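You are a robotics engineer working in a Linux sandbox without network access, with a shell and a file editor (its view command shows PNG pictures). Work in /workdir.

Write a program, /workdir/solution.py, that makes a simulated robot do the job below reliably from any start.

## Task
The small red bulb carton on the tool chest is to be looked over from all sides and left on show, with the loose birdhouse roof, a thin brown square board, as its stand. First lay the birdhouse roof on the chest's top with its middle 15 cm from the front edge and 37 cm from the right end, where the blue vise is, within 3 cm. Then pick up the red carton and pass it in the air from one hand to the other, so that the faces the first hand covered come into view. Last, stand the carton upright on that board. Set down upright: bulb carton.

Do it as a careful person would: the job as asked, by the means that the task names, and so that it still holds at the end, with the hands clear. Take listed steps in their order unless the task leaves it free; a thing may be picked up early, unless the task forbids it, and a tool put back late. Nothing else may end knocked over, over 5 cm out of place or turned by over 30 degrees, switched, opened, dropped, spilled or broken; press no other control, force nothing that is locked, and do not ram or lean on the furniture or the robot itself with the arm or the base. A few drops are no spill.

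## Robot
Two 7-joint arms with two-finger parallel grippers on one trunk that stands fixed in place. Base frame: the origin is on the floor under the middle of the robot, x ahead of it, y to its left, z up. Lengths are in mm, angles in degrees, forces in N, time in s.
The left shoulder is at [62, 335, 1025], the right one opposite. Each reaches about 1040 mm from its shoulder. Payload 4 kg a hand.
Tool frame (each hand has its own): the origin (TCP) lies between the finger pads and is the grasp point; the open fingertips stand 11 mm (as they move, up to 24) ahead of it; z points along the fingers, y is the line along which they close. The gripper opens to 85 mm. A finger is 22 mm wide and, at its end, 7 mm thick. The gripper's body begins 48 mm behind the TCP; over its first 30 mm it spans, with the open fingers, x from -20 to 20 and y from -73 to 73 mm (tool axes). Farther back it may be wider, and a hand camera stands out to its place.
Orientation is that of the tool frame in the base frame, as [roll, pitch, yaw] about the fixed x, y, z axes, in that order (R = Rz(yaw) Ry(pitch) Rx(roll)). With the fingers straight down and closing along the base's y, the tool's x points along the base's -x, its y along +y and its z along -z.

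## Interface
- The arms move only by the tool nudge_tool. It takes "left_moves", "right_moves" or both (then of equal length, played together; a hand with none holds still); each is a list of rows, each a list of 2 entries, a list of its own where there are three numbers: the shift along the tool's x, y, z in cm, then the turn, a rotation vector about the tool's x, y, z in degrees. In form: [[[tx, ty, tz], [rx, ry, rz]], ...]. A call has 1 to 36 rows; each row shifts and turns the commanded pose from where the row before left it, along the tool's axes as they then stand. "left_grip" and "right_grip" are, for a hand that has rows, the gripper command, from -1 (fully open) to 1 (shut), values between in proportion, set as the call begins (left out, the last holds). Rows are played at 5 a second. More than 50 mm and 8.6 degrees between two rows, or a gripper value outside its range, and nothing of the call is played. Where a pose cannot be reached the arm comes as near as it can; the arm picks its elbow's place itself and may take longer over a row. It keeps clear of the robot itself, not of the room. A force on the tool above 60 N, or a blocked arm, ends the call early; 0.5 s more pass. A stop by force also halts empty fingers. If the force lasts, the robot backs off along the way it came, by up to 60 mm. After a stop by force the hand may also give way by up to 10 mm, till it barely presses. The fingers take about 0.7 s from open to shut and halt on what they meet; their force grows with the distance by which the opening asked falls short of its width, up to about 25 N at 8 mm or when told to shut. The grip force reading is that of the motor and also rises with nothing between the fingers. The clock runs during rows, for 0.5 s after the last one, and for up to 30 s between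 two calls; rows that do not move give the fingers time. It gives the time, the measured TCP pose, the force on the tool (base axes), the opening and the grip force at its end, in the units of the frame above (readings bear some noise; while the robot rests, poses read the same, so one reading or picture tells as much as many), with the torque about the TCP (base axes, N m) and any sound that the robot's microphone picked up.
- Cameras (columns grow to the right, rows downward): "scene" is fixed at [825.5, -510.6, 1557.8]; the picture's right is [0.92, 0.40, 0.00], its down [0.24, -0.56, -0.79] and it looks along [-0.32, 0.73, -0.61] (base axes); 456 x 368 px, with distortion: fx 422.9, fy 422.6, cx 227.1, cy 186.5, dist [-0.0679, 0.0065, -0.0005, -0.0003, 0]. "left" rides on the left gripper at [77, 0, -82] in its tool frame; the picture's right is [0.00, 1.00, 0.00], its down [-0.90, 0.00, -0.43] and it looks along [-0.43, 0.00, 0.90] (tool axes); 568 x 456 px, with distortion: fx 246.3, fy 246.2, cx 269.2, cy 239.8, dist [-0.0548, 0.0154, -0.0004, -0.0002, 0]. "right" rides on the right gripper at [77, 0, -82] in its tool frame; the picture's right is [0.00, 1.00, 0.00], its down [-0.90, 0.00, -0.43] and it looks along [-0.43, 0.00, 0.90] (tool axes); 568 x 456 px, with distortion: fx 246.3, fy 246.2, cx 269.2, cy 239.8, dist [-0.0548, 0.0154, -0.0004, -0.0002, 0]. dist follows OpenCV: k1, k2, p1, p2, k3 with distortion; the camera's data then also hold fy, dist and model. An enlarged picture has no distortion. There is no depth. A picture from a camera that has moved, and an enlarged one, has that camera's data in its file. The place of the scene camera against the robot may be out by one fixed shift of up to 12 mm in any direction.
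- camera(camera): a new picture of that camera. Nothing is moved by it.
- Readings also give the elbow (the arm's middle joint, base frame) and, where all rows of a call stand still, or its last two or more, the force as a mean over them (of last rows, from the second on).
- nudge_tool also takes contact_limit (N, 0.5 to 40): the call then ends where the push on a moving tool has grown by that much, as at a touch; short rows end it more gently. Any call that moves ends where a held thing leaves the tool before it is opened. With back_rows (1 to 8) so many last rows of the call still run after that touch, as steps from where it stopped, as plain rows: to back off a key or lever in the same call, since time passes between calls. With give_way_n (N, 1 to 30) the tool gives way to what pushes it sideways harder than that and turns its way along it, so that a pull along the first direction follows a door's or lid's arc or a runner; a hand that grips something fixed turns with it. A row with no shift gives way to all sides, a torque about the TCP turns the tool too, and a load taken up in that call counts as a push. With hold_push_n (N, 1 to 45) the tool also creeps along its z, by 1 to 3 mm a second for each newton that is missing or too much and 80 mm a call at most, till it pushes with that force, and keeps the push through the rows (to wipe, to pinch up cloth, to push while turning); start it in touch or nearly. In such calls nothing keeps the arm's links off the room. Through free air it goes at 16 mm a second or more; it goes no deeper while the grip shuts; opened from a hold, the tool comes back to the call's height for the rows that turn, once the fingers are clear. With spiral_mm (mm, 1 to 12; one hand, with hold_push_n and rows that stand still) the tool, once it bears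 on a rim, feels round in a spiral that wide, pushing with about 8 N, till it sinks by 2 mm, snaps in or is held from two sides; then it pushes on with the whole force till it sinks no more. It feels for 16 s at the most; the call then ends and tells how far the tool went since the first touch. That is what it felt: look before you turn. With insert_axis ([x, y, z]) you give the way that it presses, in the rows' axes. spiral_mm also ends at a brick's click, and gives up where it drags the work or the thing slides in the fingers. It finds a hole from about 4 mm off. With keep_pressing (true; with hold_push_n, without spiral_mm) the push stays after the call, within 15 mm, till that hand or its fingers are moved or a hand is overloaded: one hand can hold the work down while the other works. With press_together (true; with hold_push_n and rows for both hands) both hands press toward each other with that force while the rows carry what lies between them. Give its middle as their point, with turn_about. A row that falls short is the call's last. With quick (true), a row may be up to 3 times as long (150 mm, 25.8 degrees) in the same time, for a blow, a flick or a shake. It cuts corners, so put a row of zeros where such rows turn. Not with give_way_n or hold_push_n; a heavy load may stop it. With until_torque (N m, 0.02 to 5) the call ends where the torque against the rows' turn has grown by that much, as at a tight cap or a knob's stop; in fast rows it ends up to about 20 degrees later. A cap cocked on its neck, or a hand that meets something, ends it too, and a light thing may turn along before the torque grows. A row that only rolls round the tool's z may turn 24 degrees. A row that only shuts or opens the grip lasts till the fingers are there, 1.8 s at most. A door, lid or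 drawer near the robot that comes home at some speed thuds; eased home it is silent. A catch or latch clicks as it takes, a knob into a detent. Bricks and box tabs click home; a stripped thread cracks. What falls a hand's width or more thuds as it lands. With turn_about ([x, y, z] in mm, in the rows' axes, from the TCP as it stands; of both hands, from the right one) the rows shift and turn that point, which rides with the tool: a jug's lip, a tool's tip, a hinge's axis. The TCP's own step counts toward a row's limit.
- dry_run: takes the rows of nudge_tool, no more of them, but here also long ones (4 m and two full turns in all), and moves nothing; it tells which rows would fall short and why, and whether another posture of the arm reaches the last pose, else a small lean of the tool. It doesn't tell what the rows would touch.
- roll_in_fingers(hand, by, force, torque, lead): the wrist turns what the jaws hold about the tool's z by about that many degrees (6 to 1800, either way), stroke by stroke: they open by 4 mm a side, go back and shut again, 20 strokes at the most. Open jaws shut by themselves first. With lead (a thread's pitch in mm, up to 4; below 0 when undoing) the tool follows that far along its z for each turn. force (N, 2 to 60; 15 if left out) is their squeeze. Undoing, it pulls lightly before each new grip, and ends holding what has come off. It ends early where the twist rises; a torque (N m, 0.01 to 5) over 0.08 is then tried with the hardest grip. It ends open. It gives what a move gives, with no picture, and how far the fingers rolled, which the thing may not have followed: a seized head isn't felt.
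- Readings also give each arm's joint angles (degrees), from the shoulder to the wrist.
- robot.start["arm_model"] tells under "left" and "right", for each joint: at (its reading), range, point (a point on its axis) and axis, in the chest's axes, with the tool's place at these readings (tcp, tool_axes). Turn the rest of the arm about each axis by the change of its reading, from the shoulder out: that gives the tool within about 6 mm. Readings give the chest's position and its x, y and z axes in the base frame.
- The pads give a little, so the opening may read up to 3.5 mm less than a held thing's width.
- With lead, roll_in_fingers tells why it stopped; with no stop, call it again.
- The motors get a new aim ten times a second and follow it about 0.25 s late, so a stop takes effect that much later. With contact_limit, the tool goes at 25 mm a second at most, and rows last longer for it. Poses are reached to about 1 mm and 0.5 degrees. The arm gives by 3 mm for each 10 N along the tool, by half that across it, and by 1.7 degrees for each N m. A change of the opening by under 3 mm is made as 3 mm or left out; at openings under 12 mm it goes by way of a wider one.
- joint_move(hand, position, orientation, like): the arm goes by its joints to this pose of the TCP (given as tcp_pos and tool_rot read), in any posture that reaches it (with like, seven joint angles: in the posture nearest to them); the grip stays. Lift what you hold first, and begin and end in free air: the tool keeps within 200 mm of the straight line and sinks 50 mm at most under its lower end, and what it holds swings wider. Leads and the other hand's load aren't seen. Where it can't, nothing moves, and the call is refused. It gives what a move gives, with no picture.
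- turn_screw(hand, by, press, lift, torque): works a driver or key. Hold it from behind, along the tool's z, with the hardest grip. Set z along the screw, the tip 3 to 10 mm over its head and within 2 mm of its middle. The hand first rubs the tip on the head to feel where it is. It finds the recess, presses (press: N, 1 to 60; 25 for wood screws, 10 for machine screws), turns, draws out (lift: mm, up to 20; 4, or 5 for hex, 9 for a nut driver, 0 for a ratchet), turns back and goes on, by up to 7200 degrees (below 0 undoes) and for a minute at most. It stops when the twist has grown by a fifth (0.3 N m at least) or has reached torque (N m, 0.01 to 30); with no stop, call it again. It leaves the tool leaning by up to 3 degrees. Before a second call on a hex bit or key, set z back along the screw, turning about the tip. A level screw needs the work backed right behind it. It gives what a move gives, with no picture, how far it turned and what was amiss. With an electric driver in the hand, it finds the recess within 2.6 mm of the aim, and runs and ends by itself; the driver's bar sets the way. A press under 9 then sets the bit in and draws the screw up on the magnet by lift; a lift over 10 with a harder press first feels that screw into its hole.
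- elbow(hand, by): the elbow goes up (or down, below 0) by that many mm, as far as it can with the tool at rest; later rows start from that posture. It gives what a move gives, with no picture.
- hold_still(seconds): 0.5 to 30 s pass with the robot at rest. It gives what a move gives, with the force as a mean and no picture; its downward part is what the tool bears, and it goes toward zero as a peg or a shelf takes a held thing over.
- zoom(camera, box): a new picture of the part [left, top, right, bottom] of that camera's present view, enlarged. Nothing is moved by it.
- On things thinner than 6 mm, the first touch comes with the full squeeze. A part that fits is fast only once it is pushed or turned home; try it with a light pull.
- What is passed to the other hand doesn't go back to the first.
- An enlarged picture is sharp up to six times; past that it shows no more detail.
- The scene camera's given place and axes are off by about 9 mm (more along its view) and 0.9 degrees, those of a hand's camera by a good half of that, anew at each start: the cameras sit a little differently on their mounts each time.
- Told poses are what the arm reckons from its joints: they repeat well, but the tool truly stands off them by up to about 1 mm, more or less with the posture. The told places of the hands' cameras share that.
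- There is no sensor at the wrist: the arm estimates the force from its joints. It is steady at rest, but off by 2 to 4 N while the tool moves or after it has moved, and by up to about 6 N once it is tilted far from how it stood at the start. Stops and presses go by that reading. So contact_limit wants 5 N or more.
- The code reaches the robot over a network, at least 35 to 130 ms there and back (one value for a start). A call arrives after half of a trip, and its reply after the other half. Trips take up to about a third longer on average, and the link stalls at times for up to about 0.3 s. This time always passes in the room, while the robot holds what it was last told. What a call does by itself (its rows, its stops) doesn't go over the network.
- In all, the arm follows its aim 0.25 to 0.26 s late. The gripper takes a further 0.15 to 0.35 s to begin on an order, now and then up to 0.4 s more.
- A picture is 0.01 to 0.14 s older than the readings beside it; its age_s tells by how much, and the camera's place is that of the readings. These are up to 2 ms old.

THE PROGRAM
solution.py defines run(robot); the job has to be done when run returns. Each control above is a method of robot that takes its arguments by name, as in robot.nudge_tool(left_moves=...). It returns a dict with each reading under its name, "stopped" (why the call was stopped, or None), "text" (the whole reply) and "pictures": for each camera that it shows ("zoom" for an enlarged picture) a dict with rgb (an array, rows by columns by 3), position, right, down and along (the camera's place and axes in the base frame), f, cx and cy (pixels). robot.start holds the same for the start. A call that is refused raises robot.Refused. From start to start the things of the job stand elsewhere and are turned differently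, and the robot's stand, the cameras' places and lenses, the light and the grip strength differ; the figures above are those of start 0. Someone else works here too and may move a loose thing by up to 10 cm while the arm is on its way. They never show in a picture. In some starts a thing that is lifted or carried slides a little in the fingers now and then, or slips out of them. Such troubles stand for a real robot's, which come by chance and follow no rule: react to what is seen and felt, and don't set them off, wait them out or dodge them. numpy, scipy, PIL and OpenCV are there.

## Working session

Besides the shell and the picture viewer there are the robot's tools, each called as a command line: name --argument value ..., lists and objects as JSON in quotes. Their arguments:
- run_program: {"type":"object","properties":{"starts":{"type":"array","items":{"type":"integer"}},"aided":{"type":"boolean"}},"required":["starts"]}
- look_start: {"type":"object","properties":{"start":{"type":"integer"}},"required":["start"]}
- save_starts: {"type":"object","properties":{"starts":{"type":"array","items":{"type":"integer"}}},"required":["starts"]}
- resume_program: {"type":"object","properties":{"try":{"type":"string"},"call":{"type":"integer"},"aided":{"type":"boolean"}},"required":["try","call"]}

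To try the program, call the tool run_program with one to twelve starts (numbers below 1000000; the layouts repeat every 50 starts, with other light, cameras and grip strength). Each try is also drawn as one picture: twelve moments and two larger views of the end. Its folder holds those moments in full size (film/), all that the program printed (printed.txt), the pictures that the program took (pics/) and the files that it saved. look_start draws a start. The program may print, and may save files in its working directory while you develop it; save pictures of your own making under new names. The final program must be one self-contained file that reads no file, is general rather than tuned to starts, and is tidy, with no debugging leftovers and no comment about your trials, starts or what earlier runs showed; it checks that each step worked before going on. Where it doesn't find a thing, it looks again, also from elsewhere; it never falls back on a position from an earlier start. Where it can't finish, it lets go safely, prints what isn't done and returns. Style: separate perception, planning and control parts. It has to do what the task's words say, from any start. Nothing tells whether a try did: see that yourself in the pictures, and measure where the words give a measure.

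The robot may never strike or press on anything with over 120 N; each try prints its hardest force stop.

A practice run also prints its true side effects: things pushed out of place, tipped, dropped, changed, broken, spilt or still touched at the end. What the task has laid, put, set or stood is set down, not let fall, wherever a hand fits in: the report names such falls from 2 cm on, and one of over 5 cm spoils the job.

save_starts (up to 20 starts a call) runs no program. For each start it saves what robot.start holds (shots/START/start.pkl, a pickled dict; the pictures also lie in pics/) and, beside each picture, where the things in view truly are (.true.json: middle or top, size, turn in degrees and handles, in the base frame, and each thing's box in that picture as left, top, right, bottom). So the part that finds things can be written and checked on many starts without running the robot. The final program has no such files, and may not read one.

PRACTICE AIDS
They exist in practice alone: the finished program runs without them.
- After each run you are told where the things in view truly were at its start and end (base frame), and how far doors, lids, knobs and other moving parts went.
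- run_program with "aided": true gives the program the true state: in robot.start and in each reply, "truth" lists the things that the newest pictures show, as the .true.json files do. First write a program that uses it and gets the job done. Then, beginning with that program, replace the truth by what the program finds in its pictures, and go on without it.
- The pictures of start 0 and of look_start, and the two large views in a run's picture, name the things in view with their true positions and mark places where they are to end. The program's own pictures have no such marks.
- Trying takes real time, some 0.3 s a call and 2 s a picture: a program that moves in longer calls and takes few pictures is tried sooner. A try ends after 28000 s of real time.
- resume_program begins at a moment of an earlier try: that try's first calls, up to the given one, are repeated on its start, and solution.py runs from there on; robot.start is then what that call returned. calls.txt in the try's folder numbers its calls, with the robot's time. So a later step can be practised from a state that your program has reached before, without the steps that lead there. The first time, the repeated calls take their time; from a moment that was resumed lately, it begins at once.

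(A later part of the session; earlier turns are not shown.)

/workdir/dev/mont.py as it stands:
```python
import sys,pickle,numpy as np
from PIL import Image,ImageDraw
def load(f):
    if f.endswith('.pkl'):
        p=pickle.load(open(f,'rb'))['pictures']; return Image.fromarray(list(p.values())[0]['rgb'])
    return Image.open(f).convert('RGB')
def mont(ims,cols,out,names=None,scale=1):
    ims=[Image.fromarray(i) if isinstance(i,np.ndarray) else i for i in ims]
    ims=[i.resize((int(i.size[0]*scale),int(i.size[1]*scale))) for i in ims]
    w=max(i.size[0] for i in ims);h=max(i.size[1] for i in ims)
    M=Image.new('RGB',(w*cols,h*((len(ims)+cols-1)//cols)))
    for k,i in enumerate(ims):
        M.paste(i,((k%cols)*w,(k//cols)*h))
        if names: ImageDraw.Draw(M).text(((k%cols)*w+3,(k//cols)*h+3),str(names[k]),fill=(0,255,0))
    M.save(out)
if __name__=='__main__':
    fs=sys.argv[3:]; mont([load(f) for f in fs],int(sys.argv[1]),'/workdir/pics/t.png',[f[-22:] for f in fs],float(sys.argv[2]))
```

```bash
cd /workdir; cat src/2_perception.py
```

```text
# ---------------------------------------------------------------------------------------------
# Perception
# ---------------------------------------------------------------------------------------------

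NOMINAL_MOUNT = Pose(CAMERA_PLACE, rotation([0, -CAMERA_PITCH, 0]) @ rotation([0, 0, 90]))
WOOD_COLOUR = np.array([210.0, 141.0, 86.0])


def ramp(values, low, high):
    return np.clip((values - low) / (high - low), 0.0, 1.0)


def wood_mask(rgb):
    red, green, blue = np.moveaxis(cv2.GaussianBlur(rgb, (0, 0), 0.8), -1, 0)
    return ((red > 70) & (blue < 0.68 * red) & (green > 0.47 * red) & (green < 0.87 * red)
            & (red - 2 * green + blue < 0.24 * red))


class View:
    """A picture, balanced on the wood's colour, with its camera and maps of what it shows."""

    def __init__(self, picture, camera):
        self.camera = camera
        self.focal = np.array([picture["f"], picture.get("fy", picture["f"])])
        self.centre = np.array([picture["cx"], picture["cy"]])
        self.dist = np.asarray(picture.get("dist", np.zeros(5)), float)
        rgb = np.asarray(picture["rgb"], np.float32)
        wood = wood_mask(rgb)
        if wood.mean() > 0.03:
            gain = WOOD_COLOUR / np.median(rgb[wood], axis=0)
            level = gain[0]
            rgb = rgb * (level * np.clip(gain / level, 0.85, 1.18) ** 0.5).astype(np.float32)
        self.rgb = rgb
        self.wood = wood_mask(rgb).astype(np.float32)
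        red, green, blue = np.moveaxis(cv2.GaussianBlur(rgb, (0, 0), 0.6) + 1, -1, 0)
        self.lit = ramp(red, 75, 115)
        self.red = (ramp((red - 2 * green + blue) / red, 0.12, 0.48) * ramp(red, 50, 80)
                    * ramp(1 - blue / red, 0.0, 0.15))
        self.paper = ramp(blue / red, 0.5, 0.82) * self.lit
        self.carton = np.minimum(self.red + self.paper, 1.0)
        self.dark = (1 - self.lit) * (1 - self.red)

    def project(self, points):
        """Pixels of points; those behind the camera land far outside the picture."""
        local = (points - self.camera.p) @ self.camera.R
        depth = np.maximum(local[..., 2], 1e-3)
        x, y = np.clip(local[..., 0] / depth, -3, 3), np.clip(local[..., 1] / depth, -3, 3)
        k1, k2, p1, p2, k3 = self.dist
        r2 = x * x + y * y
        radial = 1 + r2 * (k1 + r2 * (k2 + r2 * k3))
        u = x * radial + 2 * p1 * x * y + p2 * (r2 + 2 * x * x)
        v = y * radial + p1 * (r2 + 2 * y * y) + 2 * p2 * x * y
        return np.stack([u, v], -1) * self.focal + self.centre

    def on_level(self, pixels, height):
        """Where the pixels' rays meet a level plane."""
        plain = ((np.asarray(pixels, float) - self.centre) / self.focal).reshape(-1, 1, 2)
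        plain = cv2.undistortPoints(plain, np.eye(3), self.dist)[:, 0]
        rays = np.column_stack([plain, np.ones(len(plain))]) @ self.camera.R.T
        return self.camera.p + rays * ((height - self.camera.p[2]) / np.minimum(rays[:, 2:], -1e-3))

    def inside(self, pixels):
        rows, columns = self.wood.shape
        return np.all((pixels > 1) & (pixels < [columns - 2, rows - 2]), axis=-1)

    @staticmethod
    def sample(image, pixels):
        """The image's values at a two-dimensional array of pixels, zero outside it."""
        return cv2.remap(image, pixels.astype(np.float32), None, cv2.INTER_LINEAR)

    def level_grid(self, xs, ys, height):
        """Pixels of a level grid, with x down its rows and y along its columns."""
        x, y = np.meshgrid(xs, ys, indexing="ij")
        return self.project(np.stack([x, y, np.full_like(x, height)], -1))


# Fitting a model's edges to a picture

@dataclass
class Edges:
    """Points on a model's edges, a way across each edge, and the map that falls along that way."""
    points: np.ndarray
    along: np.ndarray
    across: np.ndarray
    maps: np.ndarray

    @staticmethod
    def of(segments, spacing):
        """From segments given as (start, end, across, index of the map)."""
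        rows = []
        for start, end, across, map_index in segments:
            start, end = np.asarray(start, float), np.asarray(end, float)
            count = max(2, round(np.linalg.norm(end - start) / spacing))
            rows += [(start + (end - start) * (i + 0.5) / count, unit(end - start), across, map_index)
                     for i in range(count)]
        return Edges(*(np.array(column) for column in zip(*rows)))


def find_edges(view, maps, edges, pose, reach, avoid):
    """For each edge point: its pixel, its normal, how far off the fall lies, and if there is one."""
    pixels = view.project(pose.points(edges.points))
    normals = unit(view.project(pose.points(edges.points + edges.along)) - pixels) @ [[0, 1], [-1, 0]]
    across = view.project(pose.points(edges.points + edges.across)) - pixels
    normals *= np.sign(np.sum(normals * across, axis=1, keepdims=True))
    steps = np.arange(-reach - 2, reach + 2.1, 0.5)
    lines = pixels[:, None] + steps[:, None] * normals[:, None]
    rows = np.arange(len(pixels))
    profiles = np.array([view.sample(image, lines) for image in maps])[edges.maps, rows]
    falls, steps = profiles[:, :-6] - profiles[:, 6:], steps[3:-3]
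    best = np.argmax(falls * (1 - 0.3 * np.abs(steps) / reach), axis=1)
    peak = falls[rows, best]
    weights = np.maximum(falls - peak[:, None] / 2, 0) * (np.abs(steps - steps[best, None]) <= 2)
    offsets = weights @ steps / np.maximum(weights.sum(axis=1), 1e-9)
    found = (peak > 0.25) & view.inside(pixels + offsets[:, None] * normals)
    if avoid is not None:
        around = pixels[:, None] + (offsets[:, None] + [-2.0, 2.5])[..., None] * normals[:, None]
        found &= view.sample(avoid, around).max(axis=1) < 0.5
    return pixels, normals, offsets, found


def fit_edges(view, maps, edges_at, guess, spread, reaches, avoid=None):
    """Move a model from a guess until its edges lie on the picture's.

    spread tells how far it may shift along and turn about each of its own axes.
    Returns the pose and the share of the edge points that then lie on an edge.
    """
    def posed(change):
        return guess @ Pose(change[:3], rotation(change[3:]))

    change = np.zeros(6)
    stiffness = np.diag(1 / np.asarray(spread, float) ** 2)
    for reach in reaches:
        edges = edges_at(posed(change))
        pixels, normals, offsets, found = find_edges(view, maps, edges, posed(change), reach, avoid)
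        moved = [view.project(posed(change + 0.1 * step).points(edges.points)) for step in np.eye(6)]
        slopes = np.column_stack([np.sum((m - pixels) * normals, axis=1) / 0.1 for m in moved])
        step = np.zeros(6)
        for scale in (reach, reach / 2, reach / 4, reach / 4):
            misses = offsets - slopes @ step
            weighted = slopes.T * (0.3 * found / (1 + (misses / max(scale, 0.7)) ** 2) ** 2)
            step = np.linalg.solve(weighted @ slopes + stiffness, weighted @ offsets - stiffness @ change)
        change += step
    return posed(change), np.mean(found & (np.abs(offsets - slopes @ step) < 1.5))


# The hand camera's mount

def finger_outline():
    """The outline of the open fingers' pads as the hand's camera sees it, in the tool frame."""
    inner, outer = FULL_OPENING / 2 + 0.6, FULL_OPENING / 2 + FINGER_THICKNESS
    side, tip = FINGER_HALF_WIDTH, FINGERTIP_AHEAD
    segments = []
    for sign in (1, -1):
        segments += [([-side, sign * inner, tip - 6], [-side, sign * inner, tip - 33], [1, 0, 0], 0),
                     ([5 - side, sign * inner, tip], [side - 5, sign * inner, tip], [0, 0, -1], 0),
                     ([side, sign * (inner + 2), tip], [side, sign * (outer - 1), tip], [0, 0, -1], 0),
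                     ([side, sign * outer, tip - 1], [side, sign * outer, tip - 7], [0, -sign, 0], 0)]
    return Edges.of(segments, spacing=1.0)


def find_mount(picture):
    """The camera's pose in the tool frame, from its picture of the open fingers over wood."""
    view = View(picture, NOMINAL_MOUNT)
    backdrop = cv2.GaussianBlur(2 * view.rgb[..., 0] - view.rgb[..., 2], (0, 0), 0.6) / 250
    outline = finger_outline()
    fits = [fit_edges(view, [backdrop], lambda _: outline, Pose(np.array([x, y, 0.0]), np.eye(3)),
                      [8, 8, 8, 0.05, 0.05, 0.3], (12, 8, 5, 3, 2, 2))
            for x, y in ((0, 0), (5, 4), (5, -4), (-5, 4), (-5, -4))]
    fingers, share = max(fits, key=lambda fit: fit[1])
    return fingers.inverse() @ NOMINAL_MOUNT if share > 0.7 else None


# The chest's top

def find_top_height(first, second):
    """The height at which the wood's grain coincides in two views, or None."""
    lens = (first.camera.p + second.camera.p) / 2
    xs, ys = lens[0] + np.arange(-50.0, 500.0, 4.0), lens[1] + np.arange(-200.0, 500.0, 6.0)
    grains = []
    for view in (first, second):
        green = np.log(view.rgb[..., 1] + 5)
        grain = cv2.GaussianBlur(green, (0, 0), 1.0) - cv2.GaussianBlur(green, (0, 0), 4.0)
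        grains.append(np.clip(grain, -0.1, 0.1) * cv2.erode(view.wood, np.ones((9, 9))))

    def likeness(height):
        a, b = (view.sample(grain, view.level_grid(xs, ys, height))
                for view, grain in zip((first, second), grains))
        both = (a != 0) & (b != 0)
        return np.corrcoef(a[both], b[both])[0, 1] if both.sum() > 1500 else 0.0

    rough = max(lens[2] - np.arange(250.0, 600.0, 4.0), key=likeness)
    height = max(rough + np.arange(-4.0, 4.0, 0.5), key=likeness)
    return height if likeness(height) > 0.5 else None


def outermost_line(along, across, slopes):
    """The lowest well-supported line across = offset + slope * along: (offset, slope) or None."""
    best = None
    for slope in slopes:
        offsets = across - slope * along
        near = np.abs(offsets[:, None] - offsets) < 2.5
        below = np.sum(offsets < offsets[:, None] - 6, axis=1)
        merit = near.sum(axis=1) - 2 * below
        if len(merit) and (best is None or merit.max() > best[0]):
            best = merit.max(), near[np.argmax(merit)]
    if best is None or best[1].sum() < 25:
        return None
    slope, offset = np.polyfit(along[best[1]], across[best[1]], 1)
    return offset, slope


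def find_top(view, height):
    """The front edge and the right end of the wood seen from above them, or None."""
    x0, y0 = view.camera.p[:2]
    xs, ys = np.arange(-250.0, 450.0, 2.0), np.arange(-350.0, 450.0, 2.0)
    pixels = view.level_grid(x0 + xs, y0 + ys, height)
    wood = (view.sample(view.wood, pixels) > 0.5).astype(np.uint8)
    wood = cv2.morphologyEx(wood, cv2.MORPH_OPEN, np.ones((5, 5)))
    _, labels, stats, _ = cv2.connectedComponentsWithStats(wood)
    wood = (wood > 0) & (stats[labels, cv2.CC_STAT_AREA] > 600)
    seen = view.inside(pixels)

    def border(mask, visible, across, along):
        first, lanes = np.argmax(mask, axis=0), np.arange(mask.shape[1])
        true = (first > 3) & visible[first - 3, lanes]
        return along[true], across[first[true]] - 1.0

    front = outermost_line(*border(wood, seen, xs, ys), np.arange(-0.3, 0.3, 0.005))
    if front is None:
        return None
    right = outermost_line(*border(wood.T, seen.T, ys, xs), [-front[1]])
    if right is None or abs(right[1] + front[1]) > 0.08:
        return None
    x, y = np.linalg.solve([[1, -front[1]], [-right[1], 1]], [front[0], right[0]])
    return ChestTop(np.array([x0 + x, y0 + y, height]), -np.degrees(np.arctan(front[1])))


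# The board: the waves of its grain in cells of 10 mm, from dark (0) to light (9).

BOARD_GRAIN = """
    86477643256436 64374334664257 31473367642675 32563774226733 55635742257436
    87427525674247 74267438841365 52664267413752 34621574246533 46512762476267
    76225622772576 52167312752753 20275103611642 44565104402633"""
SHADE_PER_STEP = 0.015
SHADE_OF_TOP = 13


def board_shade(view):
    """A map in which the top's grain all but cancels and the board stands out darker."""
    red, blue = np.log(view.rgb[..., 0] + 3), np.log(view.rgb[..., 2] + 3)
    return cv2.GaussianBlur(red - 0.45 * blue, (0, 0), 0.6)


def relief(shade, valid, cell):
    """The shade less its surroundings' mean, so that shadows and glare drop out."""
    def blurred(image):
        return cv2.GaussianBlur(image, (0, 0), 12.0 / cell)
    return np.clip(shade - blurred(shade * valid) / np.maximum(blurred(valid), 1e-3), -0.045, 0.045) * valid


def board_pattern(yaw, cell, rim):
    """The relief of the board at this yaw and of a rim of the top around it, and their extent."""
    grain = np.array([[int(digit) for digit in row] for row in BOARD_GRAIN.split()], np.float32)
    steps = np.arange(-120.0, 120.1, cell)
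    local = np.stack(np.meshgrid(steps, steps, indexing="ij"), -1) @ rotation([0, 0, yaw])[:2, :2]
    cells = ((local[..., ::-1] / BOARD_SIDE + 0.5) * len(grain) - 0.5).astype(np.float32)
    shade = cv2.remap(grain, cells, None, cv2.INTER_CUBIC, borderMode=cv2.BORDER_REPLICATE)
    beyond = np.abs(local).max(axis=-1) - BOARD_SIDE / 2
    shade = (shade + (SHADE_OF_TOP - shade) * ramp(beyond, -2, 4)).astype(np.float32) * SHADE_PER_STEP
    extent = (beyond < rim).astype(np.float32)
    return relief(shade, np.ones_like(shade), cell) * extent, extent


def find_board(view, top, near=None):
    """The pose of the middle of the board's upper face, or None.

    With near, it is only sought close to that pose, and a part of it will do.
    """
    shade, usable = board_shade(view), cv2.erode(view.wood, np.ones((3, 3)))

    def best_match(centre, span, cell, yaws, rim):
        steps = np.arange(-span - 120.0, span + 120.1, cell)
        pixels = view.level_grid(centre[0] + steps, centre[1] + steps, centre[2])
        seen = relief(view.sample(shade, pixels), (view.sample(usable, pixels) > 0.99).astype(np.float32), cell)
        matches = []
        for yaw in yaws:
            pattern, extent = board_pattern(yaw, cell, rim)
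            power = np.sum(pattern ** 2)
            energy = np.maximum(cv2.matchTemplate(seen ** 2, extent, cv2.TM_CCORR), 0.5 * power)
            likeness = cv2.matchTemplate(seen, pattern, cv2.TM_CCORR) / np.sqrt(energy * power)
            _, score, _, (column, row) = cv2.minMaxLoc(likeness)
            matches.append((score, centre + [row * cell - span, column * cell - span, 0], yaw))
        return max(matches, key=lambda match: match[0])

    if near is None:
        middle = top.point(CHEST_DEPTH / 2, top.local(view.camera.p)[1], BOARD_THICKNESS)
        _, middle, yaw = best_match(middle, 480, 4.0, np.arange(0, 360, 6), rim=15)
    else:
        middle, yaw = near.p, yaw_of(near.R[:, 0])
    score, middle, yaw = best_match(middle, 18, 1.5, yaw + np.arange(-6, 6.1, 1.5), rim=-3)
    DEBUG['board'] = score
    return Pose(middle, rotation([0, 0, yaw])) if score > (0.6 if near is None else 0.4) else None


# The carton: two plain red sides; the front and back are white with print and red bars at the top.

BARS_BAND = (37.0, 51.0)
PLAIN_BANDS = ((-55.0, -22.0), (3.0, 33.0))
FACES = [(axis, sign) for axis in range(3) for sign in (1, -1)]
CARTON_MAP, RED_MAP, BARS_MAP = range(3)


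def faces_seen(view, positions, rotations):
    """For each pose and face: the cosine of the angle at which the camera sees it."""
    lens = np.einsum("nij,ni->nj", rotations, view.camera.p - positions)
    normals = np.array([sign * np.eye(3)[axis] for axis, sign in FACES])
    return np.sum(unit(lens[:, None] - normals * CARTON_HALF) * normals, axis=-1)


def face_borders():
    """Each border of each face: the face, the one beyond, the border's ends and the way out."""
    for (face, (axis, sign)), (beyond, (other, way)) in itertools.permutations(enumerate(FACES), 2):
        if axis != other:
            out, run = way * np.eye(3)[other], np.eye(3)[3 - axis - other] * (CARTON_HALF - 2)
            middle = (sign * np.eye(3)[axis] + out) * CARTON_HALF
            yield face, beyond, middle - run, middle + run, out


def carton_edges(view, pose):
    """The carton's edges that show in this view: outline, borders of the red sides, red bars."""
    facing = faces_seen(view, pose.p[None], pose.R[None])[0]
    segments = []
    for face, beyond, start, end, out in face_borders():
        if facing[face] > 0.05 and FACES[face][0] == 0:
            segments.append((start, end, out, RED_MAP))
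        elif facing[face] > 0.05 >= facing[beyond]:
            segments.append((start, end, out, CARTON_MAP))
    for face, (axis, sign) in enumerate(FACES):
        if axis == 1 and facing[face] > 0.35:
            (low, high), x, y = BARS_BAND, CARTON_HALF[0], sign * CARTON_HALF[1]
            segments.append(([2 - x, y, low], [x - 2, y, low], -UP, BARS_MAP))
            segments += [([way * x, y, low + 1], [way * x, y, high - 1], [way, 0, 0], BARS_MAP)
                         for side, way in enumerate((1, -1)) if facing[side] <= 0.05]
    return Edges.of(segments, spacing=3.0)


def carton_probes():
    """Points on the faces with their share of red (NaN: unknown), and points just outside them."""
    on_faces, outside = [], []
    for face, (axis, sign) in enumerate(FACES):
        ticks = [[sign * half] if i == axis else np.arange(5.0, 2 * half, 10.0) - half
                 for i, half in enumerate(CARTON_HALF)]
        for point in itertools.product(*ticks):
            redness = 1.0 if axis == 0 else np.nan
            if axis == 1 and BARS_BAND[0] < point[2] < BARS_BAND[1]:
                redness = 0.45
            elif axis == 1 and any(low < point[2] < high for low, high in PLAIN_BANDS):
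                redness = 0.0
            on_faces.append((point, face, redness))
    for face, beyond, start, end, out in face_borders():
        outside += [(point + 6 * out, face, beyond) for point in np.linspace(start, end, 6)[1:-1]]
    return [np.array(column) for column in (*zip(*on_faces), *zip(*outside))]


CARTON_PROBES = carton_probes()


def carton_scores(view, top, poses):
    """How well each pose explains the picture, up to 1. What the dark fingers hide counts little."""
    points, faces, redness, ring, ring_faces, ring_beyond = CARTON_PROBES
    positions, rotations = np.array([pose.p for pose in poses]), np.array([pose.R for pose in poses])
    facing = np.maximum(faces_seen(view, positions, rotations), 0)
    blur = 2.5 * view.focal[0] / np.linalg.norm(positions.mean(axis=0) - view.camera.p)
    maps = cv2.GaussianBlur(np.dstack([view.carton, view.red, view.dark]), (0, 0), blur)

    pixels = view.project(points @ rotations.transpose(0, 2, 1) + positions[:, None])
    carton, red, dark = np.moveaxis(view.sample(maps, pixels), -1, 0)
    shown = (1 - dark) * view.inside(pixels)
    match = carton - np.nan_to_num(np.abs(red - redness * shown))
    weights = facing[:, faces] * np.where((redness > 0) & (redness < 1), 3.0, 1.0)
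    within = np.sum(weights * match, axis=1) / np.sum(weights * (0.8 * shown + 0.2), axis=1)

    ring = ring @ rotations.transpose(0, 2, 1) + positions[:, None]
    rays = ring - view.camera.p
    behind = view.camera.p + rays * (top.height - view.camera.p[2]) / np.minimum(rays[..., 2:], -1e-3)
    carton, red, _ = np.moveaxis(view.sample(maps, view.project(ring)), -1, 0)
    spill = np.where(top.covers(behind, 5), carton, red)
    weights = np.sqrt(facing[:, ring_faces]) * (facing[:, ring_beyond] == 0)
    return within - 0.7 * np.sum(weights * spill, axis=1) / weights.sum(axis=1)


def best_carton(view, top, poses, spread_at, likeliest=()):
    """Refine the likeliest poses and the most promising of the others: (merit, pose)."""
    scores = carton_scores(view, top, poses)
    guesses = list(likeliest)
    for index in np.argsort(-scores)[:80]:
        if len(guesses) < 5 and not any(max(poses[index].gap(other)) < 14 for other in guesses):
            guesses.append(poses[index])
    scale = view.focal[0] / np.linalg.norm(guesses[0].p - view.camera.p)
    bars = cv2.morphologyEx(view.red, cv2.MORPH_CLOSE, np.ones((2 * round(2.2 * scale) + 1,) * 2))
    reach = max(4.0, 6 * scale)
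    fits = []
    for guess in guesses:
        pose, share = fit_edges(view, (view.carton, view.red, bars), lambda at: carton_edges(view, at),
                                guess, spread_at(guess), (reach, reach, reach * 0.7, 4, 3, 2, 2), view.dark)
        DEBUG.setdefault('fits', []).append((float(round(carton_scores(view, top, [pose])[0], 2)), float(round(share, 2))))
        fits.append((carton_scores(view, top, [pose])[0] + 0.6 * share if share > 0.25 else 0.0, pose))
    return max(fits, key=lambda fit: fit[0])


STANCES = [(np.eye(3), 180), (rotation([90, 0, 0]), 360), (rotation([0, 90, 0]), 360)]


def red_spots(view, top):
    """Pixels in the middle of the largest red patches above the chest's top."""
    patches = cv2.dilate((view.red > 0.35).astype(np.uint8), np.ones((9, 9)))
    _, _, stats, middles = cv2.connectedComponentsWithStats(patches)
    order = 1 + np.argsort(-stats[1:, cv2.CC_STAT_AREA])
    return [middles[i] for i in order if stats[i, cv2.CC_STAT_AREA] > 200
            and top.covers(view.on_level(middles[i], top.height + 60)[0], -40)][:3]


def resting_spread(pose):
    upward = np.abs(pose.R[2])
    return np.r_[15 - 7 * upward, 0.3 + 15 * upward]


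def find_resting_carton(view, top, near=None):
    """The pose of the carton standing or lying on the top or on the board, or None.

    With near, it is only sought close to that pose.
    """
    steps = np.arange(-48.0, 49.0, 12.0)
    fits = [(0.0, None)]
    if near is not None:
        poses = [Pose(near.p + [x, y, 0], rotation([0, 0, yaw]) @ near.R)
                 for x in steps[3:-3] for y in steps[3:-3] for yaw in (-15, 0, 15)]
        fits.append(best_carton(view, top, poses, resting_spread, [near]))
    for spot in red_spots(view, top) if near is None else ():
        for stance, turns in STANCES:
            half_height = np.abs(stance[2]) @ CARTON_HALF
            middle = view.on_level(spot, top.height + 1.4 * half_height)[0] - 0.4 * half_height * UP
            rotations = [rotation([0, 0, yaw]) @ stance for yaw in range(0, turns, 15)]
            poses = [Pose(middle + [x, y, 0], R) for x in steps for y in steps for R in rotations]
            fits.append(best_carton(view, top, poses, resting_spread))
    merit, pose = max(fits, key=lambda fit: fit[0])
    DEBUG['merit'] = merit
    return pose if merit > 1.0 else None


def find_held_carton(view, top, expected, closing):
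    """The pose of the carton that may have slid or turned between jaws, or None.

    closing is the carton's axis along which the jaws close.
    """
    pinched, sideways = np.eye(3)[closing], np.eye(3)[1 - closing]
    poses = [expected @ Pose(side * sideways + lift * UP, rotation(turn * pinched))
             for side in range(-18, 19, 6) for lift in range(-36, 13, 6) for turn in range(-24, 25, 8)]
    spread = np.r_[10 - 7 * pinched, 1.5 + 10 * pinched]
    merit, pose = best_carton(view, top, poses, lambda _: spread, [expected])
    DEBUG['merit'] = merit
    return pose if merit > 0.85 else None
```

```bash
cd /workdir; ls dev runs; cat dev/base.py; cat dev/per.py; cat dev/kin.py
```

```text
dev:
base.py
kin.py
mont.py
per.py
t_b.py
t_b2.py
t_b3.py
t_c.py
t_e.py
t_f.py
t_h.py
t_h2.py
t_m.py
t_p.py

runs:
002_start1
004_start0
005_start0
006_start1
006_start17
006_start2
006_start3
006_start5
006_start8
007_start0
007_start1
007_start3
008_start0
import numpy as np, cv2, pickle
from scipy.spatial.transform import Rotation as Rot

def pose_of(rep, hand):
    return np.array(rep[hand+'_tcp_pos'],float), Rot.from_euler('xyz', rep[hand+'_tool_rot'], degrees=True).as_matrix()

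def tool_axes(yaw, lean=0.0):
    """fingers down, camera behind; lean>0 points the fingers forward along yaw"""
    return (Rot.from_euler('z', yaw, degrees=True)*Rot.from_euler('y', -lean, degrees=True)).as_matrix() @ np.diag([-1.,1,-1])

def rows_between(p0,R0,p1,R1,step=45,turn=8,n=None):
    rv=Rot.from_matrix(R0.T@R1).as_rotvec()
    if n is None: n=max(1,int(np.ceil(np.linalg.norm(p1-p0)/step)),int(np.ceil(np.degrees(np.linalg.norm(rv))/turn)))
    rows=[]
    for i in range(n):
        Ri=R0@Rot.from_rotvec(rv*i/n).as_matrix()
        rows.append([(Ri.T@(p1-p0)/n/10).tolist(), np.degrees(rv/n).tolist()])
    return rows
ZERO=[[0,0,0],[0,0,0]]
class Bot:
    def __init__(s,robot):
        s.r=robot; s.rep=robot.start; s.n=0
    def pose(s,h): return pose_of(s.rep,h)
    def move(s,h,p,R=None,step=45,turn=8,grip=None,tail=0,**kw):
        p0,R0=s.pose(h); p=np.array(p,float)
        if R is None: R=R0
        rows=rows_between(p0,R0,p,R,step,turn)+[ZERO]*tail
        for i in range(0,len(rows),36):
            a={h+'_moves':rows[i:i+36]}
            if grip is not None: a[h+'_grip']=grip
            s.rep=s.r.nudge_tool(**a,**kw)
        q,Q=s.pose(h)
        print(h,'->',p.round(1),'err',(q-p).round(1),round(np.degrees(Rot.from_matrix(Q.T@R).magnitude()),2),'stop',s.rep['stopped'],'F',s.rep[h+'_wrist_force'],'op',s.rep[h+'_opening'],s.rep[h+'_grasp_force'],'j',s.rep[h+'_joint angles'],'t',s.rep['t'],list(s.rep.get('pictures',{})))
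        return s.rep
    def grip(s,h,mm,n=4):
        s.rep=s.r.nudge_tool(**{h+'_moves':[ZERO]*n,h+'_grip':float(np.clip(1-2*mm/85,-1,1))})
        print(h,'grip',mm,'op',s.rep[h+'_opening'],s.rep[h+'_grasp_force'],'F',s.rep[h+'_wrist_force'],s.rep['stopped'])
    def shot(s,cam,name):
        rep=s.r.camera(camera=cam)
        pickle.dump(rep,open(f'{name}.pkl','wb'))
        return rep
def truth(rep,name):
    t=rep['truth']
    if isinstance(t,dict): t=t.get('things',t)
    for x in t:
        if x['name']==name: return x
def axes(yaw,lean):
    return (Rot.from_euler('z', yaw, degrees=True)*Rot.from_euler('y', -lean, degrees=True)).as_matrix() @ np.diag([1.,-1,-1])
def jm(b,h,p,R,like):
    b.rep=b.r.joint_move(hand=h,position=list(map(float,p)),orientation=Rot.from_matrix(R).as_euler('xyz',degrees=True).tolist(),like=like)
    print('jm',h,b.rep[h+'_tcp_pos'],b.rep[h+'_joint angles'],b.rep['t'],b.rep['stopped'])
def dirv(yaw): return np.array([np.cos(np.radians(yaw)),np.sin(np.radians(yaw)),0])
def wrap(a,p=360): return (a+p/2)%p-p/2
def tr(rep,name):
    t=truth(rep,name); return None if t is None else (t['centre'],t['yaw'],t['tilt'])
import sys,pickle,glob,time; sys.path.insert(0,'/workdir/dev')
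from mont import mont
DEBUG={}
for f in ('1_head','2_perception'): exec(compile(open(f'/workdir/src/{f}.py').read(),f,'exec'))
np.set_printoptions(precision=1,suppress=True,linewidth=170)
def tool(st,h): return Pose(np.array(st[h+'_tcp_pos'],float),Rotation.from_euler('xyz',st[h+'_tool_rot'],degrees=True).as_matrix())
def told(pic): return Pose(np.array(pic['position']),np.array([pic['right'],pic['down'],pic['along']]).T)
def tru(r,n): return next((t for t in r['truth'] if t['name']==n),None)
def ld(f):
    r=pickle.load(open(f,'rb')); h=list(r['pictures'])[0]; return r,h,r['pictures'][h]
def truetop(d):
    import json
    v=tru(ld(d+'/r0.pkl')[0],'bench vise jaw')['centre']; return ChestTop(np.array([v[0]-77,v[1]-120,930.]),0.)
def draw(view,pose,half=None,col=(0,255,0),im=None):
    half=CARTON_HALF if half is None else half
    im=np.clip(view.rgb,0,255).astype(np.uint8).copy() if im is None else im
    if pose is None: return im
    C=np.array(list(itertools.product((1,-1),repeat=3)))
    for a,b in itertools.combinations(C,2):
        if (a!=b).sum()==1:
            uv=view.project(pose.points(np.linspace(a*half,b*half,5))); cv2.polylines(im,[(uv*16).astype(np.int32)],False,col,1,cv2.LINE_AA,4)
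    return im
def mounts(d):
    M={}
    for h,ns in (('right',('r5','r2_0','r10')),('left',('l9','l2_0','l1_0','l11'))):
        for n in ns:
            try: m=find_mount(ld(f'{d}/{n}.pkl')[2])
            except FileNotFoundError: continue
            if m is not None: M[h]=m; break
        M.setdefault(h,NOMINAL_MOUNT)
    return M
def view_of(f,M):
    r,h,pic=ld(f); return r,View(pic,told(pic)@NOMINAL_MOUNT.inverse()@M[h])
import numpy as np,pickle
from scipy.spatial.transform import Rotation as Rot
from scipy.optimize import least_squares
d=pickle.load(open('/workdir/shots/1/start.pkl','rb'))
def fk(h,q):
    m=d['arm_model'][h]; R=np.eye(3); t=np.zeros(3); pts=[]
    for a,p,q0,qq in zip(m['axis'],m['point'],m['at'],q):
        a=np.array(a);p=np.array(p); pts.append(R@p+t+[0,0,1025])
        Ri=Rot.from_rotvec(a/np.linalg.norm(a)*np.radians(qq-q0)).as_matrix()
        t=t+R@(p-Ri@p); R=R@Ri
    return R@np.array(m['tcp'])+t+[0,0,1025], R@np.array(m['tool_axes']).T, np.array(pts)
def axes(yaw,lean):
    return (Rot.from_euler('z', yaw, degrees=True)*Rot.from_euler('y', -lean, degrees=True)).as_matrix() @ np.diag([1.,-1,-1])
def ik(h,p,R,q0):
    def f(q):
        a,B,_=fk(h,q); return np.r_[a-p,300*Rot.from_matrix(B.T@R).as_rotvec(),0.01*(q-q0)]
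    rg=np.array(d['arm_model'][h]['range'])
    s=least_squares(f,q0,bounds=(rg[:,0],rg[:,1])); return s.x.round(0),np.abs(s.fun[:6]).max().round(1),fk(h,s.x)[2][[3,5]].round(0).tolist()
if __name__=='__main__':
    q0=np.array([0,20,0,90,0,30,0.])
    for h,p,y,l in [('right',[450,-380,1250],0,40),('right',[520,-380,1250],0,35),('right',[560,-80,1250],20,40),('left',[560,380,1250],0,45),('right',[720,-30,985],10,85),('right',[670,-130,985],0,85),('right',[740,150,1030],45,85),('left',[740,150,1080],-45,45),('left',[590,400,1020],45,45),('left',[590,230,1020],-50,45),('left',[972,409,1020],23,65)]:
        print(h,p,y,l,*ik(h,np.array(p),axes(y,l),q0))
    for s in range(30):
        e=pickle.load(open(f'/workdir/shots/{s}/start.pkl','rb')); print(s,e['left_tcp_pos'],e['left_tool_rot'],e['right_tcp_pos'],e['right_tool_rot'],e['left_joint angles'][2],e['right_joint angles'][2]) if s%3==0 else 0
```

```bash
cd /workdir; ls runs/006_start1 runs/006_start1/*; cat runs/006_start1/printed.txt | cut -c1-260 | head -80; ls runs/006_start1/*.py 2>/dev/null
```

```text
runs/006_start1/calls.txt
runs/006_start1/film.png
runs/006_start1/l0.pkl
runs/006_start1/l0b.pkl
runs/006_start1/l10.pkl
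runs/006_start1/l11.pkl
runs/006_start1/l1_0.pkl
runs/006_start1/l2_0.pkl
runs/006_start1/l3.pkl
runs/006_start1/l5.pkl
runs/006_start1/l6.pkl
runs/006_start1/l9.pkl
runs/006_start1/printed.txt
runs/006_start1/r0.pkl
runs/006_start1/r1.pkl
runs/006_start1/r10.pkl
runs/006_start1/r2_0.pkl
runs/006_start1/r4.pkl
runs/006_start1/r5.pkl
runs/006_start1/r6.pkl
runs/006_start1/r7.pkl
runs/006_start1/r8.pkl
runs/006_start1/r9.pkl
runs/006_start1/solution.py

runs/006_start1:
calls.txt
film
film.png
l0.pkl
l0b.pkl
l10.pkl
l11.pkl
l1_0.pkl
l2_0.pkl
l3.pkl
l5.pkl
l6.pkl
l9.pkl
pics
printed.txt
r0.pkl
r1.pkl
r10.pkl
r2_0.pkl
r4.pkl
r5.pkl
r6.pkl
r7.pkl
r8.pkl
r9.pkl
solution.py

runs/006_start1/film:
00_0s.png
01_8s.png
02_15s.png
03_20s.png
04_26s.png
05_34s.png
06_40s.png
07_48s.png
08_53s.png
09_59s.png
10_66s.png
11_70s.png

runs/006_start1/pics:
000_left.json
000_left.png
000_right.json
000_right.png
000_scene.json
000_scene.png
005_right.json
005_right.png
006_left.json
006_left.png
008_right.json
008_right.png
011_right.json
011_right.png
018_right.json
018_right.png
021_left.json
021_left.png
023_left.json
023_left.png
025_left.json
025_left.png
028_left.json
028_left.png
032_left.json
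032_left.png
035_left.json
035_left.png
037_right.json
037_right.png
039_right.json
039_right.png
042_right.json
042_right.png
048_right.json
048_right.png
049_left.json
049_left.png
051_right.json
051_right.png
052_left.json
052_left.png
057_right.json
057_right.png
058_left.json
058_left.png
jm right [500.0, -380.0, 1250.0] [-0.2, -6.1, 9.1, 85.0, -4.7, 66.3, 10.0] 7.6 None
jm left [520.0, 380.5, 1249.8] [-1.0, -9.4, 8.4, 94.0, -6.8, 51.2, 11.9] 15.2 None
SHOT r0 ([814.0, 28.0, 935.0], 42.0, 0) ([822.0, 289.0, 985.0], 12.0, 0)
SHOT l0 ([814.0, 28.0, 935.0], 42.0, 0) ([822.0, 289.0, 985.0], 12.0, 0)
right -> [ 540.  -20. 1230.] err [-1.4 -1.2  1.4] 0.33 stop None F [0.9, -2.7, 1.3] op 85.3 0.2 j [27.9, 12.2, -21.1, 72.9, 30.2, 64.5, -42.8] t 18.4 []
SHOT r1 ([814.0, 28.0, 935.0], 42.0, 0) ([822.0, 289.0, 985.0], 12.0, 0)
right -> [7.284e+02 1.000e-01 1.040e+03] err [-0.3  0.1 -0.5] 0.3 stop None F [2.3, -1.2, 2.2] op 85.3 0.1 j [18.4, 40.6, -22.2, 61.7, 29.9, 48.2, -27.2] t 20.3 []
SHOT r2_0 ([814.0, 28.0, 935.0], 42.0, 0) ([822.0, 289.0, 985.0], 12.0, 0)
right -> [816.6  28.8 976.3] err [-0.5  1.1  0.4] 0.35 stop None F [1.6, -1.4, 1.6] op 85.3 0.0 j [21.0, 57.6, -21.5, 38.8, 29.5, 52.3, -20.2] t 21.5 []
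right -> [816.6  28.8 946.3] err [ 0.6 -1.4 10.2] 0.26 stop stopped in row 7 (right hand): the force on the tool changed by as much as was asked; the commanded pose now lies on the row's line, as far along as the tool got F [0.1, -1.1, 2.6] op 85.3 0.2 j [20.7
right -> [773.2 -80.6 956.5] err [0.2 2.7 0.1] 0.63 stop None F [3.6, 2.7, 6.2] op 85.3 1.4 j [8.9, 45.1, -21.5, 69.7, 29.0, 33.7, -20.7] t 25.6 []
right -> [773.4 -77.9 986.6] err [-0.8 -0.7 -5.6] 0.75 stop None F [1.4, -1.8, 0.7] op 85.3 0.0 j [9.2, 44.3, -22.3, 66.0, 27.7, 39.3, -19.3] t 27.1 []
right -> [ 678.3 -108.9 1056.6] err [ 0.8  0.4 -0.1] 0.14 stop None F [1.9, -1.6, -0.3] op 85.3 0.0 j [3.6, 27.8, -26.0, 81.5, 23.1, 39.6, -18.5] t 28.2 []
SHOT r4 ([771.0, -78.0, 935.0], 41.0, 0) ([822.0, 289.0, 985.0], 12.0, 0)
[770. -80.]
jm right [520.0, -90.4, 1130.2] [11.4, 10.5, -13.8, 143.5, 5.6, -58.5, 0.0] 34.0 None
SHOT l0b ([771.0, -78.0, 935.0], 41.0, 0) ([822.0, 289.0, 985.0], 12.0, 0)
yaw 12.0 50 45
left -> [ 747.   273.1 1155.6] err [-0.1 -1.2  0.3] 0.3 stop None F [-0.3, 0.9, -1.9] op 85.3 0.1 j [13.8, 23.9, 2.7, 72.5, 22.6, 43.3, -34.5] t 35.8 []
SHOT l1_0 ([771.0, -78.0, 935.0], 41.0, 0) ([822.0, 289.0, 985.0], 12.0, 0)
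left -> [ 767.8  277.5 1064.4] err [0.  0.4 0.5] 0.13 stop None F [0.4, 0.1, -1.0] op 85.3 0.0 j [14.9, 29.5, 6.4, 80.4, 25.6, 30.4, -40.2] t 37.0 []
SHOT l2_0 ([771.0, -78.0, 935.0], 41.0, 0) ([822.0, 289.0, 985.0], 12.0, 0)
left -> [ 809.3  286.3 1022. ] err [ 0.3  0.8 -0.8] 0.22 stop None F [0.2, 0.1, -1.2] op 85.3 0.0 j [12.7, 36.9, 6.2, 75.7, 24.9, 27.2, -39.4] t 40.2 []
SHOT l3 ([771.0, -78.0, 935.0], 41.0, 0) ([822.0, 289.0, 985.0], 12.0, 0)
left grip 54 op 54.4 0.1 F [0.4, 0.4, -1.9] None
left grip 47 op 49.7 7.2 F [0.3, 0.5, -1.6] None
left -> [ 809.3  286.3 1067. ] err [-0.3 -0.6  0.3] 0.14 stop None F [-1.1, 0.7, -1.7] op 49.7 7.9 j [11.7, 34.6, 4.1, 71.0, 23.2, 33.8, -36.0] t 45.0 []
SHOT l5 ([771.0, -78.0, 935.0], 41.0, 0) ([822.0, 288.0, 1027.0], 12.0, 0)
left -> [ 790.8  159.2 1067. ] err [-0.2  0.5 -0.1] 0.43 stop None F [-2.4, 0.3, -2.2] op 49.7 7.8 j [-18.7, 47.1, -47.7, 61.0, 10.1, 44.0, 33.9] t 47.6 []
SHOT l6 ([771.0, -78.0, 935.0], 41.0, 0) ([800.0, 150.0, 1025.0], -45.0, 0)
right -> [ 706.3   56.3 1026.3] err [ 0.8 -0.  -0.7] 0.28 stop None F [0.5, 0.9, 3.5] op 85.3 0.1 j [13.0, 46.1, -12.7, 103.4, 27.5, -53.0, -5.3] t 49.4 []
SHOT r5 ([771.0, -78.0, 935.0], 41.0, 0) ([800.0, 151.0, 1025.0], -45.0, 0)
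right -> [ 755.6  105.6 1020.2] err [-0.9  0.4 -0.2] 0.35 stop None F [1.1, -1.5, 2.2] op 85.3 0.0 j [16.4, 51.9, -13.3, 89.7, 27.5, -45.2, -7.1] t 50.4 []
SHOT r6 ([771.0, -78.0, 935.0], 41.0, 0) ([800.0, 150.0, 1024.0], -45.0, 0)
right -> [ 797.9  147.9 1015. ] err [0.1 0.3 0.1] 0.38 stop None F [2.4, -1.1, 3.0] op 85.3 0.1 j [19.1, 57.8, -14.1, 75.8, 28.7, -37.3, -9.8] t 53.4 []
SHOT r7 ([771.0, -78.0, 935.0], 41.0, 0) ([800.0, 150.0, 1024.0], -45.0, 0)
right grip 74 op 74.2 0.1 F [1.9, 0.4, 3.2] None
right grip 67 op 69.8 8.5 F [0.0, 0.2, 3.4] None
left grip 85 op 85.3 0.0 F [-1.2, -0.2, -1.8] None
left -> [ 729.6  218.5 1151.6] err [1.  0.7 0.6] 0.32 stop None F [-1.8, -1.3, -1.2] op 85.3 0.1 j [-30.3, 37.9, -53.8, 63.7, 4.5, 53.1, 37.4] t 60.6 []
SHOT r8 ([771.0, -78.0, 935.0], 41.0, 0) ([801.0, 150.0, 1025.0], -45.0, 1)
SHOT l9 ([771.0, -78.0, 935.0], 41.0, 0) ([801.0, 150.0, 1025.0], -45.0, 1)
right -> [ 768.  -78. 1015.] err [ 0.2 -0.6  0.4] 0.53 stop None F [3.4, 1.4, 1.2] op 69.5 7.2 j [33.9, 47.0, 3.3, 101.8, -37.2, -57.7, 16.0] t 63.2 []
SHOT r9 ([771.0, -78.0, 935.0], 41.0, 0) ([773.0, -79.0, 1025.0], -89.0, 1)
SHOT l10 ([771.0, -78.0, 935.0], 41.0, 0) ([773.0, -79.0, 1025.0], -89.0, 1)
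right -> [768. -78. 973.] err [ 0.5  0.9 13.5] 0.29 stop stopped in row 13 (right hand): the force on the tool changed by as much as was asked; the commanded pose now lies on the row's line, as far along as the tool got F [2.5, -1.1, 2.6] op 69.5 7.5 j [34.4, 
right grip 85 op 85.0 0.1 F [2.9, -0.8, 2.9] None
right -> [668.8 -77.1 995.2] err [-0.6 -0.4  0.3] 0.36 stop None F [3.1, 0.1, 2.0] op 85.0 0.0 j [41.0, 45.1, 1.5, 117.6, -42.2, -71.4, 10.5] t 69.9 []
SHOT r10 ([771.0, -78.0, 935.0], 41.0, 0) ([773.0, -78.0, 996.0], -90.0, 0)
SHOT l11 ([771.0, -78.0, 935.0], 41.0, 0) ([773.0, -78.0, 996.0], -90.0, 0)
runs/006_start1/solution.py
```

View /workdir/start0/pics/000_scene.png

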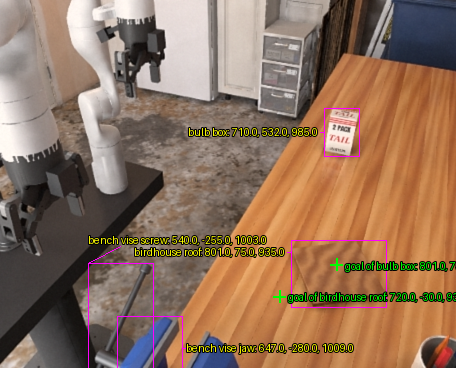

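```bash
cd /workdir; sed -n '/^def run/,$p' runs/006_start1/solution.py; grep -n "def " runs/006_start1/solution.py | tail -12
```

```text
def run(robot):
    b=Bot(robot)
    def shot(cam,name):
        r=robot.camera(camera=cam); r['state']={k:v for k,v in b.rep.items() if k not in('pictures','text')}
        pickle.dump(r,open(name+'.pkl','wb')); print('SHOT',name,tr(r,'birdhouse roof'),tr(r,'bulb box')); return r
    V=truth(robot.start,'bench vise jaw')
    goal=np.array(V['centre'][:2])+[73,250]
    jm(b,'right',[500,-380,1250],axes(0,35),[0,-10,0,90,0,65,0])
    jm(b,'left',[520,380,1250],axes(0,45),[0,-10,0,90,0,50,0])
    shot('right','r0'); C=truth(shot('left','l0'),'bulb box')
    b.move('right',[540,-20,1230],axes(10,40))
    B=truth(shot('right','r1'),'birdhouse roof')
    for k in range(3):
        c=np.array(B['centre'],float)
        yaw=np.degrees(np.arctan2(c[1]+335,c[0]-62))*.7
        lean=next(l for l in (35,40,45,50,55,60,65) if reach('right',np.r_[c[:2],975],axes(yaw,l))<705)
        R=axes(yaw,lean)
        b.move('right',np.r_[c[:2],1040]-dirv(yaw)*90,R)
        B=truth(shot('right',f'r2_{k}'),'birdhouse roof')
        if np.linalg.norm(np.array(B['centre'])-c)<5: break
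    p=np.r_[c[:2],941]-R[:,2]*11+R[:,0]*11
    b.move('right',p+[0,0,20],R)
    r=b.move('right',p+[0,0,-10],R,step=5,contact_limit=6)
    q,R=b.pose('right')
    d=goal-c[:2]
    r=b.move('right',q+np.r_[d,0],R,step=15,hold_push_n=8,insert_axis=(R.T@[0,0,-1]).tolist())
    q,_=b.pose('right')
    b.move('right',q+[0,0,30],R)
    b.move('right',q+[0,0,100]-dirv(yaw)*100,R)
    r=shot('right','r4'); print(goal)
    jm(b,'right',[520,-90,1130],axes(30,85),[25,30,0,125,0,-60,0])
    C=truth(shot('left','l0b'),'bulb box')
    for k in range(3):
        c=np.array(C['centre'],float)
        rad=np.degrees(np.arctan2(c[1]-335,c[0]-62))
        yaw=rad+wrap(C['yaw']-rad,90)
        along70=abs(wrap(yaw-C['yaw'],180))<45
        depth,width=(70,50) if along70 else (50,70)
        g=c+[0,0,55-18]-dirv(yaw)*(depth/2-22)
        lean=next(l for l in (45,50,55,60,65,70,75,80) if reach('left',g+[0,0,45],axes(yaw,l))<710 or l==80)
        R=axes(yaw,lean)
        print('yaw',yaw,width,lean)
        b.move('left',g-R[:,2]*90+[0,0,70],R); C=truth(shot('left',f'l1_{k}'),'bulb box')
        if np.linalg.norm(np.array(C['centre'])-c)>3: continue
        b.move('left',g-R[:,2]*60,R); C=truth(shot('left',f'l2_{k}'),'bulb box')
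        if np.linalg.norm(np.array(C['centre'])-c)<3: break
    b.move('left',g,R,step=10,contact_limit=6); shot('left','l3')
    b.grip('left',width+4); b.grip('left',width-3)
    b.move('left',g+[0,0,45],R,step=15)
    r=shot('left','l5')
    H=np.array([goal[0]+30,goal[1]+230,985+45])
    R=axes(-45,lean)
    b.move('left',H+[0,0,37]-dirv(-45)*(depth/2-22),R,step=25,turn=6)
    r=shot('left','l6')
    R2=axes(45,85)
    g2=H+[0,0,-15]-dirv(45)*(width/2-22)
    b.move('right',g2-R2[:,2]*130,R2)
    r=shot('right','r5')
    b.move('right',g2-R2[:,2]*60,R2)
    r=shot('right','r6')
    if abs(truth(r,'bulb box')['centre'][2]-H[2])>10:
        shot('left','lx'); shot('scene','sx'); print('LOST'); return
    r=b.move('right',g2,R2,step=10,contact_limit=6)
    shot('right','r7')
    b.grip('right',depth+4); b.grip('right',depth-3)
    b.grip('left',85)
    q,R=b.pose('left')
    b.move('left',q-R[:,2]*120,R,step=20)
    r=shot('right','r8')
    Bn=np.array(truth(shot('left','l9'),'birdhouse roof')['centre'])
    R3=axes(0,85)
    g3=np.r_[Bn[:2],941+40]-dirv(0)*(width/2-22)
    b.move('right',g3+[0,0,34],R3,step=25,turn=6)
    shot('right','r9'); shot('left','l10')
    r=b.move('right',g3+[0,0,-8],R3,step=3,contact_limit=5)
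    b.grip('right',85)
    q,_=b.pose('right')
    b.move('right',q-R3[:,2]*100,R3,step=20)
    r=shot('right','r10')
    shot('left','l11')
24:    def move(s,h,p,R=None,step=45,turn=8,grip=None,tail=0,**kw):
35:    def grip(s,h,mm,n=4):
38:    def shot(s,cam,name):
42:def truth(rep,name):
47:def axes(yaw,lean):
49:def jm(b,h,p,R,like):
52:def dirv(yaw): return np.array([np.cos(np.radians(yaw)),np.sin(np.radians(yaw)),0])
53:def wrap(a,p=360): return (a+p/2)%p-p/2
54:def tr(rep,name):
57:def reach(h,p,R): return np.linalg.norm(p-R[:,2]*310-SH[h])
58:def run(robot):
60:    def shot(cam,name):
```

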